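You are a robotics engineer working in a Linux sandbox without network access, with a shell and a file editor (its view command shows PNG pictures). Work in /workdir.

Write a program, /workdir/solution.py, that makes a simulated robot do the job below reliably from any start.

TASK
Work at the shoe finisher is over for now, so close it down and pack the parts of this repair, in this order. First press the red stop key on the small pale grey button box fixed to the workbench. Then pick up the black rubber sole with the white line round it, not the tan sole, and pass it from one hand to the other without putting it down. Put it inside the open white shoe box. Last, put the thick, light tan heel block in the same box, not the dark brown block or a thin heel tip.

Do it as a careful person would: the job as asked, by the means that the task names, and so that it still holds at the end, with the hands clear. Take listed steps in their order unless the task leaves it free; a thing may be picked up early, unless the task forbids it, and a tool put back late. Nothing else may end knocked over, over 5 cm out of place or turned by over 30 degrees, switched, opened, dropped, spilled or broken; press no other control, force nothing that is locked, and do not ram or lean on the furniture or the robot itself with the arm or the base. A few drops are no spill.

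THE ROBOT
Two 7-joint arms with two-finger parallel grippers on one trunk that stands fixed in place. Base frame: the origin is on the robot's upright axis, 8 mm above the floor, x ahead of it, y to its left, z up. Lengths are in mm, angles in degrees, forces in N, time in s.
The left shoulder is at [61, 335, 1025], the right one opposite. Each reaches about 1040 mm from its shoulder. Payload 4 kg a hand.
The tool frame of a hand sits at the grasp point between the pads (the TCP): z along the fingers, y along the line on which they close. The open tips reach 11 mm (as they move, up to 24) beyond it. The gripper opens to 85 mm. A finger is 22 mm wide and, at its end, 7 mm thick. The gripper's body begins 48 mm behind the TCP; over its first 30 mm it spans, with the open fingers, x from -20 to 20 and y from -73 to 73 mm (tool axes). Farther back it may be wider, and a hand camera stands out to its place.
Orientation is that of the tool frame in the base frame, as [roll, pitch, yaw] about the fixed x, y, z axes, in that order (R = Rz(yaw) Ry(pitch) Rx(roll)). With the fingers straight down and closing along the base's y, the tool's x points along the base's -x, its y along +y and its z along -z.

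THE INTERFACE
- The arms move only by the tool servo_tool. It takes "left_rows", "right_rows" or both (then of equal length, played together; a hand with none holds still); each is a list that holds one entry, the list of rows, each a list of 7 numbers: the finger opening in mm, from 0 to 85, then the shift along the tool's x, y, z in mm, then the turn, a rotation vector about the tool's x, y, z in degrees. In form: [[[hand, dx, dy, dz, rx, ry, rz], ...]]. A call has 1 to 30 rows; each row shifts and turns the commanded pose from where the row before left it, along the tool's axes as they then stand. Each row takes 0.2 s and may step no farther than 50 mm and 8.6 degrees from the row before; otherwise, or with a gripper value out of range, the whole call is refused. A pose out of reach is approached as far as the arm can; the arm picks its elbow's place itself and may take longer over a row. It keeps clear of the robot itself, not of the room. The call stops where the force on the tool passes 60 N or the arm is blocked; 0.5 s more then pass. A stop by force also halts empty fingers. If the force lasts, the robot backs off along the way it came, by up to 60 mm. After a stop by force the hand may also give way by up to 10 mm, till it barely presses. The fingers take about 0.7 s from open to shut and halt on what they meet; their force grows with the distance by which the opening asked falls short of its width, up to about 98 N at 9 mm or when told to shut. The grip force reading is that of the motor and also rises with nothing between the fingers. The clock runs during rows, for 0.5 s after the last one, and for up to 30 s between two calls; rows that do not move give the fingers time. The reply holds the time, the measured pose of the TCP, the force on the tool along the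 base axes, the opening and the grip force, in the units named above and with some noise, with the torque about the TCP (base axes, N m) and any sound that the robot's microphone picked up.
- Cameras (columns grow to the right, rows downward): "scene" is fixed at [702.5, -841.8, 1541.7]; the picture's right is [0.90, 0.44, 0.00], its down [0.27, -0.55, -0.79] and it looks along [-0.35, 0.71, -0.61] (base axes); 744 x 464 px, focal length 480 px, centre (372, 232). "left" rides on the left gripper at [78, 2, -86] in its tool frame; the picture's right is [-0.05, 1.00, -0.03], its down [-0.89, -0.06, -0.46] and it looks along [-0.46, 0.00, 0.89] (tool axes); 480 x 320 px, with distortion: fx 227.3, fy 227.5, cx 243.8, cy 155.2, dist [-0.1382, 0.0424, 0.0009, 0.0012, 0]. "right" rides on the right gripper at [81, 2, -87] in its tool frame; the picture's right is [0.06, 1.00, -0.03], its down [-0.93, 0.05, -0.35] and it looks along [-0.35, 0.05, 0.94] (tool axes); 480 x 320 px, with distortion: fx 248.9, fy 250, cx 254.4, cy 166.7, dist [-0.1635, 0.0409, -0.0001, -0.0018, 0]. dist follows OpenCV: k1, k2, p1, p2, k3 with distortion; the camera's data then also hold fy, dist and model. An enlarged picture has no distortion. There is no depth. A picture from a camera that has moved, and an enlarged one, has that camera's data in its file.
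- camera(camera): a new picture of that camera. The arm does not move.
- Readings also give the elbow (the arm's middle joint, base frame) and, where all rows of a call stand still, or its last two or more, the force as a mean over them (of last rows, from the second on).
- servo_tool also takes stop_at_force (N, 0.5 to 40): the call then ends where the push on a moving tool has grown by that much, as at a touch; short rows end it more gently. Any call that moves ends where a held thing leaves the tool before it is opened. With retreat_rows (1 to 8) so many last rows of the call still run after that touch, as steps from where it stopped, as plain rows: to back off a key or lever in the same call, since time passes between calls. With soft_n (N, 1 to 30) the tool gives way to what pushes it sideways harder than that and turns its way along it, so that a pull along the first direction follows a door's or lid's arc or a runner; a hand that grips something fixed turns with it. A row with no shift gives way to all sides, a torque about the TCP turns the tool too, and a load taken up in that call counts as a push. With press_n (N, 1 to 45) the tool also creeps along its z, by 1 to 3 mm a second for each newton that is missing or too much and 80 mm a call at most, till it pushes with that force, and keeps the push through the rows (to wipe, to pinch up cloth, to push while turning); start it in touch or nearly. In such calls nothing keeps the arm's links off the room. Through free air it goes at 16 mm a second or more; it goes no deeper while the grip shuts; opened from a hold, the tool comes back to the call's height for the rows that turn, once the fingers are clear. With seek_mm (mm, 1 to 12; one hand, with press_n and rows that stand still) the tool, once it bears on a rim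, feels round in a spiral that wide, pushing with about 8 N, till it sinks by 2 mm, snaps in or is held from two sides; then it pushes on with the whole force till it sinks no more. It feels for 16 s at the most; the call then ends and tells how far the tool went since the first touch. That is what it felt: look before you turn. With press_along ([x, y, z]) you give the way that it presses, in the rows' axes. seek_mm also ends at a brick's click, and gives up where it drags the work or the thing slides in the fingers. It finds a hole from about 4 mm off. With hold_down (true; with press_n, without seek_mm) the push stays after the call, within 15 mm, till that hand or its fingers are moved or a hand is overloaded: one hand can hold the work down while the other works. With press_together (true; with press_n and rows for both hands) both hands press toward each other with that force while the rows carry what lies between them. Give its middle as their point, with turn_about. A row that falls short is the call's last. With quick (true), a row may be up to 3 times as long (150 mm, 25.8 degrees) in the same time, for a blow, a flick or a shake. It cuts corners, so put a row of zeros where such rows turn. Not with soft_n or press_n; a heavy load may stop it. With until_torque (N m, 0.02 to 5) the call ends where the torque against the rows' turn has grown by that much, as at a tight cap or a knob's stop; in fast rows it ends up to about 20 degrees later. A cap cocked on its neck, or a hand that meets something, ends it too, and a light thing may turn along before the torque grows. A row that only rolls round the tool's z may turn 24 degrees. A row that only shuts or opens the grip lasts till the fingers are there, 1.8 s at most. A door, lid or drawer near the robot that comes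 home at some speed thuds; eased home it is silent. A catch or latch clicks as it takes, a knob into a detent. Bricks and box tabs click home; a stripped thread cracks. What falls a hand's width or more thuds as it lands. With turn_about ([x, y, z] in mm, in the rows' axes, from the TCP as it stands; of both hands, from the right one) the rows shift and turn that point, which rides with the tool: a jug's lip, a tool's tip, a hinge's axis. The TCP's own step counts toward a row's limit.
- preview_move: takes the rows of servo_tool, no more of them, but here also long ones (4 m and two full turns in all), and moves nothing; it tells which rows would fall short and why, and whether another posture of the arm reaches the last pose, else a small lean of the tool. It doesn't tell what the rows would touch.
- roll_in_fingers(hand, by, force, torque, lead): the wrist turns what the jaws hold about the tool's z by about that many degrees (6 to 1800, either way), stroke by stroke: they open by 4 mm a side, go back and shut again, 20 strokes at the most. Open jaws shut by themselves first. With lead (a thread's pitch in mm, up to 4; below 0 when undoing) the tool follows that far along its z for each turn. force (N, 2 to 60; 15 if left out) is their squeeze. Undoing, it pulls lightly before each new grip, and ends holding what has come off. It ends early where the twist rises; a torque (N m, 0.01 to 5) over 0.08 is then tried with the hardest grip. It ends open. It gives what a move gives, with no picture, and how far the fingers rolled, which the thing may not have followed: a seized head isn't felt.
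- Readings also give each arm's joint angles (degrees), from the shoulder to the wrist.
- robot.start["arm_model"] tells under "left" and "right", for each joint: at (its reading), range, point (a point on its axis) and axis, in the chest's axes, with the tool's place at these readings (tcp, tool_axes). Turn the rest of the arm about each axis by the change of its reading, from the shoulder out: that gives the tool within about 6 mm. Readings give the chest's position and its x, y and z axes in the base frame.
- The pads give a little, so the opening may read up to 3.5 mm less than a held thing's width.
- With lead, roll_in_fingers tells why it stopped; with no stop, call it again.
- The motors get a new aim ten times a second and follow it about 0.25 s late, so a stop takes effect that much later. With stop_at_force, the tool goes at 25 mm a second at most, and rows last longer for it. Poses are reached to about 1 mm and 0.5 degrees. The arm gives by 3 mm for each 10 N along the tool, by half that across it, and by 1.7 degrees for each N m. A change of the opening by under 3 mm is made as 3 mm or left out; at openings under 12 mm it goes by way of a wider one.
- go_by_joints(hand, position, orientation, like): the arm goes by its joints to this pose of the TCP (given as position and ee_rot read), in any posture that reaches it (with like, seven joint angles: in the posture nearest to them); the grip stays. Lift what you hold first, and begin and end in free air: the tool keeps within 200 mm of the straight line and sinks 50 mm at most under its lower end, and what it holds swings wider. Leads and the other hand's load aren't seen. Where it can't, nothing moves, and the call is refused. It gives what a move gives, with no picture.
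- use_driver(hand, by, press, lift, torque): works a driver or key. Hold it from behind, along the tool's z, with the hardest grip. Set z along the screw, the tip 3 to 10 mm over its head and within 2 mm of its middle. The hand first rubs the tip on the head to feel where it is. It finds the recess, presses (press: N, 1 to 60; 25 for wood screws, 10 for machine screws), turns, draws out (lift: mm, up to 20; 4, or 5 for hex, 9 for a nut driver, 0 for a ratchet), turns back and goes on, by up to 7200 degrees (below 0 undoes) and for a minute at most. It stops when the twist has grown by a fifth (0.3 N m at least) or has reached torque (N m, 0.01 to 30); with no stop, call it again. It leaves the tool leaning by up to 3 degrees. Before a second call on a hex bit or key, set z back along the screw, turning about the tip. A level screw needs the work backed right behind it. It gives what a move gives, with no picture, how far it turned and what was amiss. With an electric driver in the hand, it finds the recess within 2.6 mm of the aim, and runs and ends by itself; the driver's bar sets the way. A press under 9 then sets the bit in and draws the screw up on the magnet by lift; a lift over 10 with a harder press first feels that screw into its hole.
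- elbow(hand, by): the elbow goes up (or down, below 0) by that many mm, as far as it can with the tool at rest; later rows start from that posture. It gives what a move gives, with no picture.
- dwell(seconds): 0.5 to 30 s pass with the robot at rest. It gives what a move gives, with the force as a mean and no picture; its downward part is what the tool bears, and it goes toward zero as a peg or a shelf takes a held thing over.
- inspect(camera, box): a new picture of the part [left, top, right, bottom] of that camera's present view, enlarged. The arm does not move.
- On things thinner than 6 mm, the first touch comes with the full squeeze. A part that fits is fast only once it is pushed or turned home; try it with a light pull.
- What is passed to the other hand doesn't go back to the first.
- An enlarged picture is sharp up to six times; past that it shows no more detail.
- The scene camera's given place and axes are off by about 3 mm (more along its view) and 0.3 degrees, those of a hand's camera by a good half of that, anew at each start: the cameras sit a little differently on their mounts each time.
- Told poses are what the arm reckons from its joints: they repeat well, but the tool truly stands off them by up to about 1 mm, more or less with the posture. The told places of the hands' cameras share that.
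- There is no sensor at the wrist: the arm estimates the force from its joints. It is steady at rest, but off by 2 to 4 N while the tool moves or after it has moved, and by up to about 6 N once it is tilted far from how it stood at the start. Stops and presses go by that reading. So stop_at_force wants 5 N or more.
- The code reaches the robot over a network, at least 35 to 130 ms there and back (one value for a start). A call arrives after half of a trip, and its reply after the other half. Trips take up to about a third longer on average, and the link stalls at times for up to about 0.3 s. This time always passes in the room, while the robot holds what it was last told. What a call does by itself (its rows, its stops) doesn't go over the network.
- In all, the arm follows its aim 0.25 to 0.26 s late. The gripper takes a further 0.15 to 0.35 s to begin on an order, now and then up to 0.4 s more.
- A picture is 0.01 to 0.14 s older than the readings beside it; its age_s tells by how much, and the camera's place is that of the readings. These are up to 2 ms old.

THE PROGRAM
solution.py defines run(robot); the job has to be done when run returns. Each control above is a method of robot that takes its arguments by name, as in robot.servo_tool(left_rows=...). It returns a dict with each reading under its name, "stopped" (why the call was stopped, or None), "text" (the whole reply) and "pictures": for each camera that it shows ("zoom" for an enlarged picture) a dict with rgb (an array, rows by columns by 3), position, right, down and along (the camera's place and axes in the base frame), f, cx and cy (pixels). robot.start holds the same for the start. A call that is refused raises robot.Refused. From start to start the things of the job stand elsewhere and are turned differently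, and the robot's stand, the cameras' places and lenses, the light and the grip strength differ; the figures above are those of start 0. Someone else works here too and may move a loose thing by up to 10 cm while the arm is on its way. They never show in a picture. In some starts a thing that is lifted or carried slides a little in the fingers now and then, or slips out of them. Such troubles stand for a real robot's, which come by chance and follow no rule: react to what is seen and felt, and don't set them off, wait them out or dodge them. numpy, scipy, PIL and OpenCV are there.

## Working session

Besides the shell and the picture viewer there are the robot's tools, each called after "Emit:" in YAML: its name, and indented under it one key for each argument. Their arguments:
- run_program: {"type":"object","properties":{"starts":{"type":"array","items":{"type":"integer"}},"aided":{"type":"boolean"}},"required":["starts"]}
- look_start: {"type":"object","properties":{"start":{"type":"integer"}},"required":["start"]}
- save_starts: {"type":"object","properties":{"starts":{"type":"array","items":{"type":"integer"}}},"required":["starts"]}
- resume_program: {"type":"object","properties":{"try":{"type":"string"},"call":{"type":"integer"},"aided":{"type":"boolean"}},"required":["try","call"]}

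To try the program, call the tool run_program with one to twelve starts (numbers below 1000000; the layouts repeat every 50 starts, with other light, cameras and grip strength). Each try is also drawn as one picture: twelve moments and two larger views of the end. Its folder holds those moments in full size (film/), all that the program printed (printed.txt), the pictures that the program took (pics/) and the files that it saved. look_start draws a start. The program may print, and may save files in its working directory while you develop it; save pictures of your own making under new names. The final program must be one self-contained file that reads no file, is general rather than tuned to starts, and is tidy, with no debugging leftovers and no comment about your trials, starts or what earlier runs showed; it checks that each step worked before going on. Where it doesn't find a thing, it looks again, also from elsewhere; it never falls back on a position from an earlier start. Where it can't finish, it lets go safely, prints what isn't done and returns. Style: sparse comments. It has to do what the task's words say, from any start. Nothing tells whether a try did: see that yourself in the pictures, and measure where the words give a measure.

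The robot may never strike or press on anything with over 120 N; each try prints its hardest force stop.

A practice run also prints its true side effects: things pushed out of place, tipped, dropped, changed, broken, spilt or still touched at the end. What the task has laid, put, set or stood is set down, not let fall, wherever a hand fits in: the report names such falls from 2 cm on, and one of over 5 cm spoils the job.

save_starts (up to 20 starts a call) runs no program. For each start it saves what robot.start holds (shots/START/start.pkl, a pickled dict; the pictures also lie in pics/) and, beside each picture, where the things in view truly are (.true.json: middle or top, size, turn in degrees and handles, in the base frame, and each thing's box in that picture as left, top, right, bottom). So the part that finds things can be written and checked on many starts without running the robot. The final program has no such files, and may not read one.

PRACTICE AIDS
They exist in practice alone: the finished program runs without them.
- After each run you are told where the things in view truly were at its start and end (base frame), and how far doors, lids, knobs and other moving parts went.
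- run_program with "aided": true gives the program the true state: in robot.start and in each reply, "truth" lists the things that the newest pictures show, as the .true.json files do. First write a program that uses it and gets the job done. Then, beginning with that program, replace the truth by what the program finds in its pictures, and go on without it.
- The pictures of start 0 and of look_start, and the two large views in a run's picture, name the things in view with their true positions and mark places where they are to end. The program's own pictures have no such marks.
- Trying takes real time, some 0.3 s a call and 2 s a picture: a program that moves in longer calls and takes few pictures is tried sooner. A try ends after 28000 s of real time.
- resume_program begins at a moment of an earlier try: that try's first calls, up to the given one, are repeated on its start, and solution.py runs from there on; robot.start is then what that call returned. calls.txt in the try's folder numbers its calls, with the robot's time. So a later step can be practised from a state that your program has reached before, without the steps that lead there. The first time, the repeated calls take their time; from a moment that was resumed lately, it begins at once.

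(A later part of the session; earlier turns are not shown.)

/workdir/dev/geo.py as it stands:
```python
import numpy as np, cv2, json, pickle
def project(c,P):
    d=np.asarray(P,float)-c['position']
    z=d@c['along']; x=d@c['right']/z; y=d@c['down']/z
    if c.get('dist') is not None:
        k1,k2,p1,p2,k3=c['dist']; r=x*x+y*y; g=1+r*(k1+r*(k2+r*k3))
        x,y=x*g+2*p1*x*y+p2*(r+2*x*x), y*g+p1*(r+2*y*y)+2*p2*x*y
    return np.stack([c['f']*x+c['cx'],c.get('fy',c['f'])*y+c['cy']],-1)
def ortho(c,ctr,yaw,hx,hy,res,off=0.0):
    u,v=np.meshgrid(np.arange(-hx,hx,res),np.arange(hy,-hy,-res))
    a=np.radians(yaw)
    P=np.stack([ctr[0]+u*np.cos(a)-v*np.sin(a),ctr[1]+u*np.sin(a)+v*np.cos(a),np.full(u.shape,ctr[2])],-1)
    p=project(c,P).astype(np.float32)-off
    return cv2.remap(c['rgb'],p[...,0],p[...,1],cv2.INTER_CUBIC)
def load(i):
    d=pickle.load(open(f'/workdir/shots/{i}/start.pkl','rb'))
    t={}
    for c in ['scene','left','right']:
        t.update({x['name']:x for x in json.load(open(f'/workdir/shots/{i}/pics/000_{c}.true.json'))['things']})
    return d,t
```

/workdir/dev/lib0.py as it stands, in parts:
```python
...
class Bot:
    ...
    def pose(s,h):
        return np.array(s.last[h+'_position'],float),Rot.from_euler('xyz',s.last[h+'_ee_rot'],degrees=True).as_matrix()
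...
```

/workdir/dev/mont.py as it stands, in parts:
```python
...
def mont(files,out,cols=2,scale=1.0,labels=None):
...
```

View /workdir/dev/o.png

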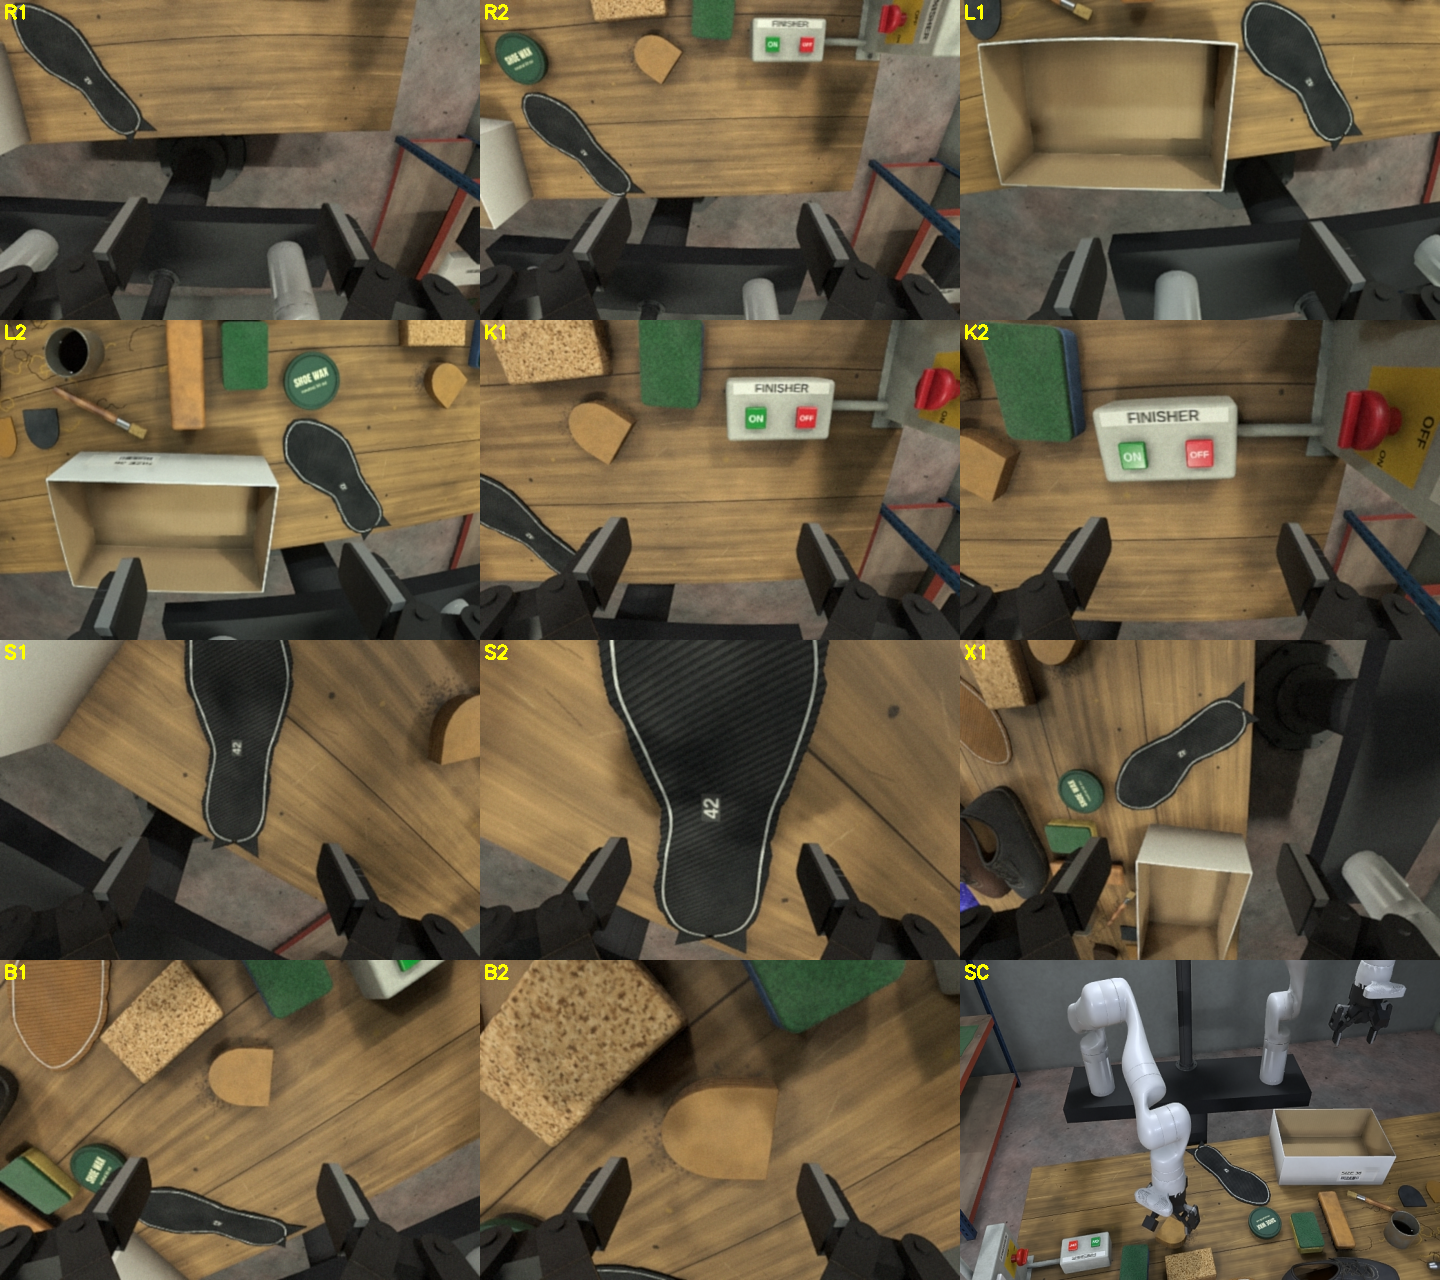

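```bash
cd /workdir && cat > dev/a.py <<'E'
import sys,pickle,glob; sys.path.insert(0,'dev')
from geo import *; from mont import *
for i in range(20):
    d,t=load(i); print(i,[(n,t[n]['size']) for n in('ribbed sole','heel block','shoe box') if n in t], t['red bench button']['centre'][2]-t['shoe box']['foot_top_z'][0] if 'red bench button' in t else None)
ims=[];lab=[]
for d in sorted(glob.glob('runs/007*')):
    for n in ['R2','L2','B1','B2']:
        c,t,r=pickle.load(open(f'{d}/{n}.pkl','rb'))
        b=t['heel block']; ims.append(ortho(c,[*b['centre'][:2],b['foot_top_z'][1]],b['yaw'],65,65,0.75,.5)[...,::-1]); lab.append(d[-2:]+n)
mont(ims,'dev/o.png',8,1,lab)
print({k:v for k,v in c.items() if k!='rgb'}); print(r.keys())
E
python dev/a.py
```

```text
0 [('ribbed sole', [72.0, 97.0, 4.0]), ('heel block', [66.0, 70.0, 24.0]), ('shoe box', [312.0, 192.0, 116.0])] 53.0
1 [('ribbed sole', [72.0, 97.0, 4.0]), ('heel block', [66.0, 70.0, 24.0]), ('shoe box', [318.0, 195.0, 118.0])] 53.0
2 [('ribbed sole', [72.0, 97.0, 4.0]), ('heel block', [66.0, 70.0, 24.0]), ('shoe box', [335.0, 206.0, 125.0])] 53.0
3 [('ribbed sole', [72.0, 97.0, 4.0]), ('heel block', [66.0, 70.0, 24.0]), ('shoe box', [301.0, 185.0, 112.0])] 54.0
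4 [('ribbed sole', [72.0, 97.0, 4.0]), ('heel block', [66.0, 70.0, 24.0]), ('shoe box', [322.0, 197.0, 120.0])] 54.0
5 [('ribbed sole', [72.0, 97.0, 4.0]), ('heel block', [66.0, 70.0, 24.0]), ('shoe box', [290.0, 178.0, 108.0])] 53.0
6 [('ribbed sole', [72.0, 97.0, 4.0]), ('heel block', [66.0, 70.0, 24.0]), ('shoe box', [311.0, 191.0, 116.0])] 53.0
7 [('ribbed sole', [72.0, 97.0, 4.0]), ('heel block', [66.0, 70.0, 24.0]), ('shoe box', [288.0, 177.0, 107.0])] 54.0
8 [('ribbed sole', [72.0, 97.0, 4.0]), ('heel block', [66.0, 70.0, 24.0]), ('shoe box', [335.0, 206.0, 125.0])] 53.0
9 [('ribbed sole', [72.0, 97.0, 4.0]), ('heel block', [66.0, 70.0, 24.0]), ('shoe box', [300.0, 184.0, 112.0])] 53.0
10 [('ribbed sole', [72.0, 97.0, 4.0]), ('heel block', [66.0, 70.0, 24.0]), ('shoe box', [292.0, 179.0, 109.0])] 54.0
11 [('ribbed sole', [72.0, 97.0, 4.0]), ('heel block', [66.0, 70.0, 24.0]), ('shoe box', [293.0, 180.0, 109.0])] 53.0
12 [('ribbed sole', [72.0, 97.0, 4.0]), ('heel block', [66.0, 70.0, 24.0]), ('shoe box', [325.0, 199.0, 121.0])] 53.0
13 [('ribbed sole', [72.0, 97.0, 4.0]), ('heel block', [66.0, 70.0, 24.0]), ('shoe box', [333.0, 205.0, 124.0])] 53.0
14 [('ribbed sole', [72.0, 97.0, 4.0]), ('heel block', [66.0, 70.0, 24.0]), ('shoe box', [327.0, 201.0, 122.0])] 53.0
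15 [('ribbed sole', [72.0, 97.0, 4.0]), ('heel block', [66.0, 70.0, 24.0]), ('shoe box', [334.0, 205.0, 124.0])] 54.0
16 [('ribbed sole', [72.0, 97.0, 4.0]), ('heel block', [66.0, 70.0, 24.0]), ('shoe box', [333.0, 204.0, 124.0])] 53.0
17 [('ribbed sole', [72.0, 97.0, 4.0]), ('heel block', [66.0, 70.0, 24.0]), ('shoe box', [335.0, 206.0, 125.0])] 53.0
18 [('ribbed sole', [72.0, 97.0, 4.0]), ('heel block', [66.0, 70.0, 24.0]), ('shoe box', [289.0, 178.0, 108.0])] 53.0
19 [('ribbed sole', [72.0, 97.0, 4.0]), ('heel block', [66.0, 70.0, 24.0]), ('shoe box', [292.0, 179.0, 109.0])] 53.0
{'position': array([701.1,  39.2, 886.9]), 'right': array([ 0.0506, -0.9966, -0.066 ]), 'down': array([-0.8626, -0.0769,  0.4999]), 'along': array([-0.5033,  0.0316, -0.8635]), 'f': 256.9, 'cx': 242.2, 'cy': 155.4, 'fy': 257.4, 'dist': array([-1.471e-01,  2.000e-02, -1.000e-03, -1.000e-04,  0.000e+00]), 'model': 'radial', 'age_s': 0.048}
dict_keys(['stopped', 'text', 'clock', 'left_position', 'left_ee_rot', 'left_contact_force', 'left_ft_torque', 'left_finger_gap', 'left_grip_force', 'left_joint angles', 'left_elbow', 'right_position', 'right_ee_rot', 'right_contact_force', 'right_ft_torque', 'right_finger_gap', 'right_grip_force', 'right_joint angles', 'right_elbow', "left joints allow a turn about the tool's z of", 'chest position', 'chest axes', 'truth'])
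```

View /workdir/dev/o.png

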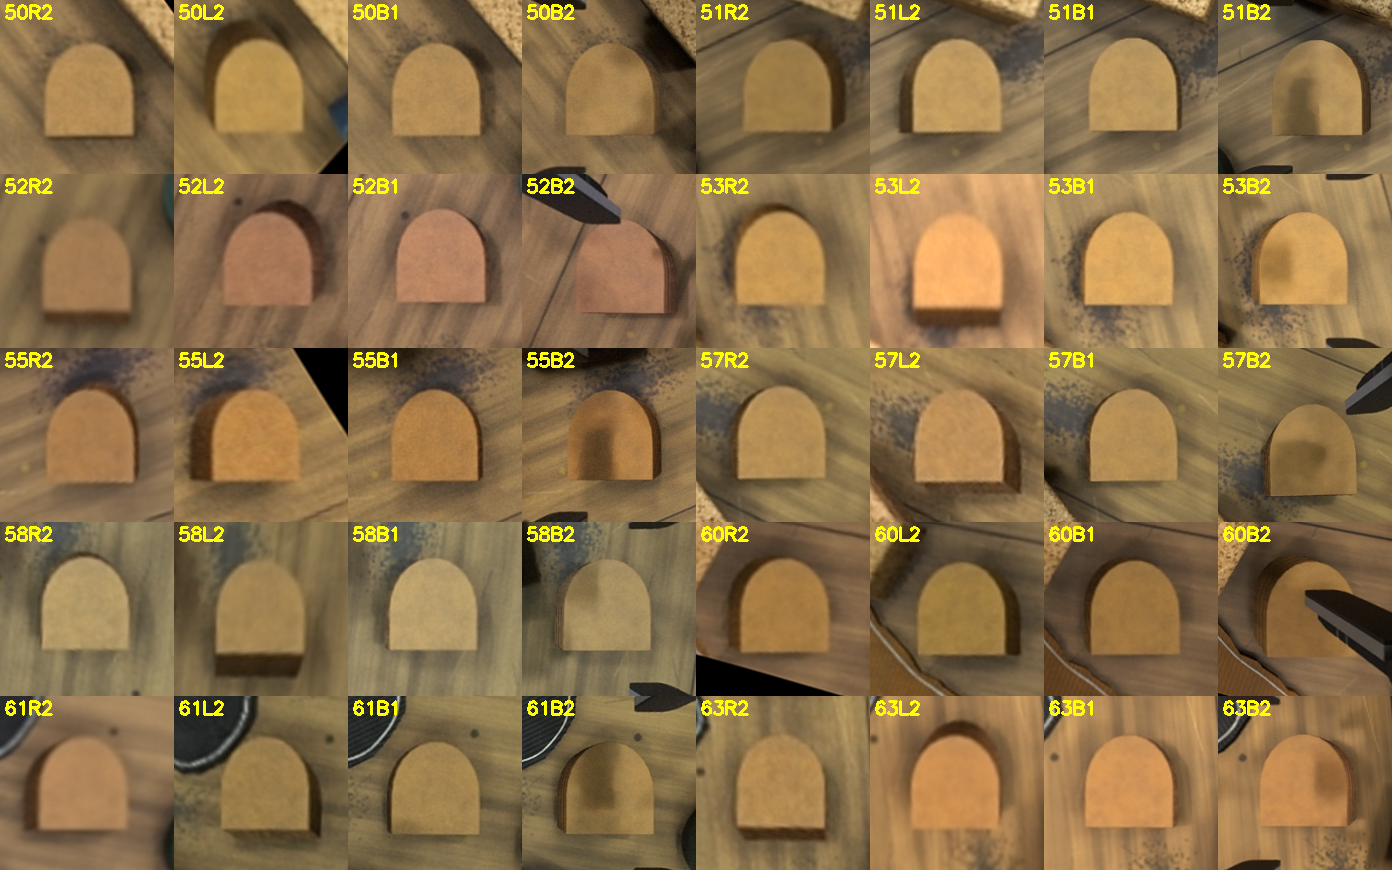

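```bash
cd /workdir && cat > dev/vision.py <<'E'
"""Stop the finisher, then pack the black sole (passed between the hands) and the heel block."""
from dataclasses import dataclass, replace
from itertools import product

import cv2
import numpy as np
from scipy.interpolate import splev, splprep
from scipy.optimize import least_squares
from scipy.spatial.transform import Rotation

UP = np.array([0.0, 0.0, 1.0])
SIDE = {'left': 1, 'right': -1}
OTHER = {'left': 'right', 'right': 'left'}
WORK_AREA = np.array([[250.0, -520.0], [900.0, 720.0]])

SOLE_THICKNESS = 4.5
SOLE_MARGIN = 5.7
SOLE_LINE = [(141, 0), (136, 18.5), (122, 34.5), (104, 45.5), (80, 48), (55, 48.5), (34, 43), (10, 33.5),
             (-18, 26), (-45, 30), (-70, 34.5), (-95, 36.5), (-115, 32), (-130, 21), (-136, 6), (-135, -6),
             (-128, -20), (-114, -28.5), (-95, -32.5), (-70, -32), (-45, -32), (-18, -33), (10, -40),
             (35, -45), (57, -47), (80, -42), (103, -33.5), (120, -23.5), (134, -12)]
BLOCK_SIZE = np.array([66.0, 70.0, 24.0])
BOX_INSIDE = np.array([306.0, 186.0, 116.0])
KEY_SIZE = 24.0
KEY_SPACING = 54.0


# ---------------------------------------------------------------- geometry

def unit(v):
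    return v / np.linalg.norm(v, axis=-1, keepdims=True)


def wrap(degrees):
    return (degrees + 180) % 360 - 180


def bearing(v):
    return np.degrees(np.arctan2(v[1], v[0]))


def turn(x=0.0, y=0.0, z=0.0):
    return Rotation.from_rotvec([x, y, z], degrees=True).as_matrix()


def downward(heading, lean=0.0):
    """Fingers down, the camera's side towards heading, the tips leaning that way too."""
    return turn(z=heading) @ turn(x=180) @ turn(y=lean)


def plane_grid(area, z, cell):
    x, y = np.meshgrid(np.arange(area[0][0], area[1][0], cell), np.arange(area[0][1], area[1][1], cell))
    return np.stack([x, y, np.full(x.shape, z)], -1)


def around(point, radius):
    return np.array([point[:2] - radius, point[:2] + radius])


def tip_reach(gap):
    return np.interp(gap, [0, 40, 66, 77, 85], [24, 22.5, 18, 14.5, 11])


def finger_boxes(gap):
    for side in (-1, 1):
        yield (-13, 13), (side * (gap / 2 - 3), side * (gap / 2 + 11)), (-35, tip_reach(gap) + 3)
        yield (-20, 20), (side * (gap / 2 - 8), side * 75), (-70, -22)


@dataclass
class Pose:
    """Where a flat outline lies, and how much of it was seen and borne out."""
    centre: np.ndarray
    axes: np.ndarray
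    scale: float = 1.0
    seen: float = 0.0
    support: float = 0.0

    def at(self, local):
        return self.centre + self.scale * np.asarray(local, float) @ self.axes.T

    def local(self, points):
        return (points - self.centre) @ self.axes

    @property
    def yaw(self):
        return bearing(self.axes[:, 0])


class Outline:
    """A closed flat curve; tone weighs the log colours so that they are higher inside it."""

    def __init__(self, corners, tone, contrast, cell, smooth=False, grow=0.0, line=False):
        corners = np.array([*corners, corners[0]], float)
        spline = splprep(corners.T, s=0, k=3 if smooth else 1, per=smooth)[0]
        along = (np.arange(96) + 0.5) / 96
        flat = np.zeros(len(along))
        self.normals = np.cross(unit(np.column_stack([*splev(along, spline, der=1), flat])), UP)
        self.points = np.column_stack([*splev(along, spline), flat]) + grow * self.normals
        self.radius = np.linalg.norm(self.points, axis=1).max()
        self.tone, self.contrast, self.cell, self.line = np.float32(tone), contrast, cell, line


ARC = np.radians(np.arange(0, 181, 6))
SOLE_FACE = Outline(SOLE_LINE, [-0.33] * 3, 0.12, 4, smooth=True, line=True)
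SOLE_BACK = Outline(SOLE_LINE, [-0.6, -0.4, 0], 0.25, 4, smooth=True, grow=SOLE_MARGIN)
BLOCK_TOP = Outline([(-33, -35), (33, -35), *zip(33 * np.cos(ARC), 40 * np.sin(ARC) - 5)], [0.8, 0.2, 0], 0.05, 2)
BOX_RIM = Outline(np.array([(-1, -1), (1, -1), (1, 1), (-1, 1)]) * BOX_INSIDE[:2] / 2, [0, 0, -1], 0.2, 4)


# ---------------------------------------------------------------- vision

class View:
    def __init__(self, picture, correction=0.0):
        self.rgb = np.asarray(picture['rgb'], np.float32)
        self.log = np.log(cv2.GaussianBlur(self.rgb, (0, 0), 0.6) + 15)
        self.origin = np.array(picture['position'], float) + correction
        self.axes = np.array([picture['right'], picture['down'], picture['along']], float)
        self.focal = np.array([picture['f'], picture.get('fy') or picture['f']], float)
        self.middle = np.array([picture['cx'], picture['cy']]) - 0.5
        self.dist = np.zeros(5) if picture.get('dist') is None else np.array(picture['dist'], float)
        self.free = np.ones(self.rgb.shape[:2], np.uint8)

    def project(self, points):
        x, y, z = np.moveaxis((points - self.origin) @ self.axes.T, -1, 0)
        x, y = x / np.maximum(z, 1), y / np.maximum(z, 1)
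        k1, k2, p1, p2, k3 = self.dist
        r = np.minimum(x * x + y * y, 2.5)
        gain = 1 + r * (k1 + r * (k2 + r * k3)) + 2 * np.clip(p1 * y + p2 * x, -0.02, 0.02)
        return np.stack([x * gain + p2 * r, y * gain + p1 * r], -1) * self.focal + self.middle

    def ray(self, pixel):
        flat = ((np.asarray(pixel, float) - self.middle) / self.focal).reshape(1, 1, 2)
        return unit(np.append(cv2.undistortPoints(flat, np.eye(3), self.dist), 1) @ self.axes)

    def on_plane(self, pixel, z):
        ray = self.ray(pixel)
        return self.origin + ray * (z - self.origin[2]) / min(ray[2], -0.05)

    def hide(self, corners):
        hull = cv2.convexHull(np.clip(self.project(corners), -5000, 5000).astype(np.int32))
        cv2.fillConvexPoly(self.free, hull, 0)

    def sample(self, points):
        """Log colours at a 2-D array of places, and which of them are in sight."""
        pixels = np.clip(self.project(points), -9, 9000).astype(np.float32)
        colours = cv2.remap(self.log, pixels, None, cv2.INTER_LINEAR, borderMode=cv2.BORDER_REPLICATE)
        return colours, cv2.remap(self.free, pixels, None, cv2.INTER_NEAREST) > 0

    def colours(self, points):
        colours, seen = self.sample(points[None])
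        return colours[seen]


def bench_height(pairs):
    """The level at which the grain agrees best within each pair of views."""
    def agreement(z):
        grid, total = plane_grid(WORK_AREA, z, 3), 0.0
        for pair in pairs:
            grains = []
            for view in pair:
                colours, seen = view.sample(grid)
                grain = colours[..., 0] - cv2.GaussianBlur(colours[..., 0], (0, 0), 3)
                grains.append(np.tanh(grain / 0.02) * seen)
            total += np.sum(grains[0] * grains[1])
        return total

    rough = max(np.arange(640, 860, 4.0), key=agreement)
    return max(rough + np.arange(-3, 3.1, 0.5), key=agreement)


def rough_poses(view, outline, z, area, scales=(1.0,), flip=0, count=4):
    """Level poses at which the picture's gradients run most like the outline's normals."""
    cell = outline.cell
    pad = int(outline.radius * max(scales) / cell) + 2
    colours, seen = view.sample(plane_grid(area + [[-pad * cell], [pad * cell]], z, cell / 2))
    tone = cv2.erode(cv2.pyrDown(colours @ outline.tone), np.ones((3, 3)))
    seen = cv2.erode(seen.astype(np.uint8), np.ones((7, 7)))[::2, ::2]
    slope = np.stack([cv2.Sobel(tone, -1, 1, 0), cv2.Sobel(tone, -1, 0, 1)], -1) / 4
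    slope *= (seen / (np.linalg.norm(slope, axis=-1) + outline.contrast))[..., None]
    left, top, width, height = cv2.boundingRect(seen[pad:-pad, pad:-pad])
    if not width:
        return []
    slope = cv2.GaussianBlur(slope, (0, 0), 0.8)[top:top + height + 2 * pad, left:left + width + 2 * pad]
    trials = [Pose(np.zeros(3), turn(z=yaw) @ turn(x=flip), scale) for scale in scales
              for yaw in np.arange(0, 180 if outline is BOX_RIM else 360, 150 * cell / outline.radius)]
    best, which = np.full((height, width), -np.inf, np.float32), np.zeros((height, width), int)
    for index, trial in enumerate(trials):
        x, y = np.rint(trial.at(outline.points - cell * outline.normals) / cell + pad).astype(int).T[:2]
        template = np.zeros((2 * pad + 1, 2 * pad + 1, 2), np.float32)
        np.add.at(template, (y, x), -(outline.normals @ trial.axes.T)[:, :2])
        score = cv2.matchTemplate(slope, template, cv2.TM_CCORR)
        which[score > best] = index
        best = np.maximum(best, score)
    poses = []
    for _ in range(count):
        x, y = cv2.minMaxLoc(best)[3]
        centre = np.append(area[0] + cell * np.array([left + x, top + y]), z)
        poses.append(replace(trials[which[y, x]], centre=centre, support=best[y, x] / 96))
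        cv2.circle(best, (x, y), pad // 4, -1e9, -1)
    return poses


def edge_planes(view, outline, pose, reach):
    """Edge points near the outline, the sight plane through each, and how many places were in sight."""
    points, normals = pose.at(outline.points), outline.normals @ pose.axes.T
    half = 6 if outline.line else 4
    offsets = np.arange(-2 * reach - half, 2 * reach + half + 1) / 2
    colours, seen = view.sample(points[:, None] + normals[:, None] * offsets[:, None])
    tone, seen, offsets = colours @ outline.tone, seen.all(1), offsets[half:-half]
    inner, middle, outer = tone[:, :-2 * half], tone[:, half:-half], tone[:, 2 * half:]
    response = np.minimum(inner, outer) - middle if outline.line else inner - outer
    response = cv2.blur(response, (5, 1))
    pick = np.argmax(response * (1 - 0.3 * (offsets / reach) ** 2), 1)
    keep = seen & (response[np.arange(len(pick)), pick] > outline.contrast)
    found = (points + normals * offsets[pick, None])[keep]
    planes = unit(np.cross(found - view.origin, np.cross(normals[keep], pose.axes[:, 2])))
    return outline.points[keep], found, planes, seen.sum()


def fit_outline(views, outline, guess, slack, reaches=(10, 6, 4, 4)):
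    """slack: how freely the pose may shift (x, y, z), turn (x, y, z) and scale, in its own axes."""
    def varied(x):
        d = x * slack
        return Pose(guess.centre + guess.axes @ d[:3], guess.axes @ turn(*d[3:6]), guess.scale + d[6])

    def misses(x):
        return np.sum((varied(x).at(model) - found) * planes, 1)

    x = np.zeros(7)
    for reach in reaches:
        edges = [edge_planes(view, outline, varied(x), reach) for view in views]
        model, found, planes = (np.concatenate([edge[i] for edge in edges]) for i in range(3))
        if len(found) < 15:
            return replace(guess, seen=0.0, support=0.0)
        for spread in (reach, reach / 2, reach / 4):
            miss = misses(x)
            weight = 0.3 / (1 + (miss / spread) ** 2)
            slope = np.column_stack([(misses(x + 0.01 * e) - miss) / 0.01 for e in np.eye(7)]) * weight[:, None]
            x = x - np.linalg.solve(slope.T @ slope + np.eye(7), slope.T @ (weight * miss) + x)
    in_sight = sum(edge[3] for edge in edges)
    return replace(varied(x), seen=in_sight / len(views) / len(outline.points),
                   support=np.sum(np.abs(misses(x)) < 1 + outline.cell / 4) / in_sight)
E
cat > dev/t1.py <<'E'
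import sys,pickle,glob,time; sys.path.insert(0,'dev')
from vision import *
np.set_printoptions(precision=2,suppress=True,linewidth=200)
def lv(d,n):
    c,t,r=pickle.load(open(f'{d}/{n}.pkl','rb')); v=View(c)
    for h in SIDE:
        p=np.array(r[h+'_position']); R=Rotation.from_euler('xyz',r[h+'_ee_rot'],degrees=True).as_matrix()
        if np.linalg.norm(p-v.origin)<140:
            for b in finger_boxes(r[h+'_finger_gap']): v.hide(p+np.array(list(product(*b)))@R.T)
    return v,t
if __name__=='__main__':
  for d in sorted(glob.glob('runs/007*')):
    V={n:lv(d,n)[0] for n in 'R1 R2 L1 L2'.split()}; T=lv(d,'L2')[1]
    t=time.time(); z=bench_height([(V['R1'],V['R2']),(V['L1'],V['L2'])]); t=time.time()-t
    print(d,T['shoe box']['foot_top_z'][0],z,bench_height([(V['R1'],V['R2'])]),bench_height([(V['L1'],V['L2'])]),round(t,1))
E
python dev/t1.py
cat > dev/a.py <<'E'
from t1 import *; from mont import *
ims=[]
for d in sorted(glob.glob('runs/007*'))[:6]:
    v,t=lv(d,'S2'); im=v.rgb[...,::-1].astype(np.uint8).copy()
    cv2.drawContours(im,cv2.findContours(1-v.free,cv2.RETR_LIST,1)[0],-1,(0,255,0),1); ims.append(im)
mont(ims,'dev/o.png',3)
E
python dev/a.py
```

```text
runs/007_start50 732.0 731.5 732.0 731.0 1.8
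runs/007_start51 739.0 739.0 737.5 741.0 1.3
runs/007_start52 739.0 739.5 739.0 740.5 1.3
runs/007_start53 743.0 744.0 743.5 745.5 1.3
runs/007_start55 732.0 730.5 733.0 728.0 1.3
runs/007_start57 731.0 730.0 728.5 731.5 1.2
runs/007_start58 733.0 734.0 733.0 735.0 1.2
runs/007_start60 730.0 732.5 733.5 731.5 1.4
runs/007_start61 733.0 734.5 734.0 734.5 1.4
runs/007_start63 732.0 731.5 730.5 732.0 1.3
```

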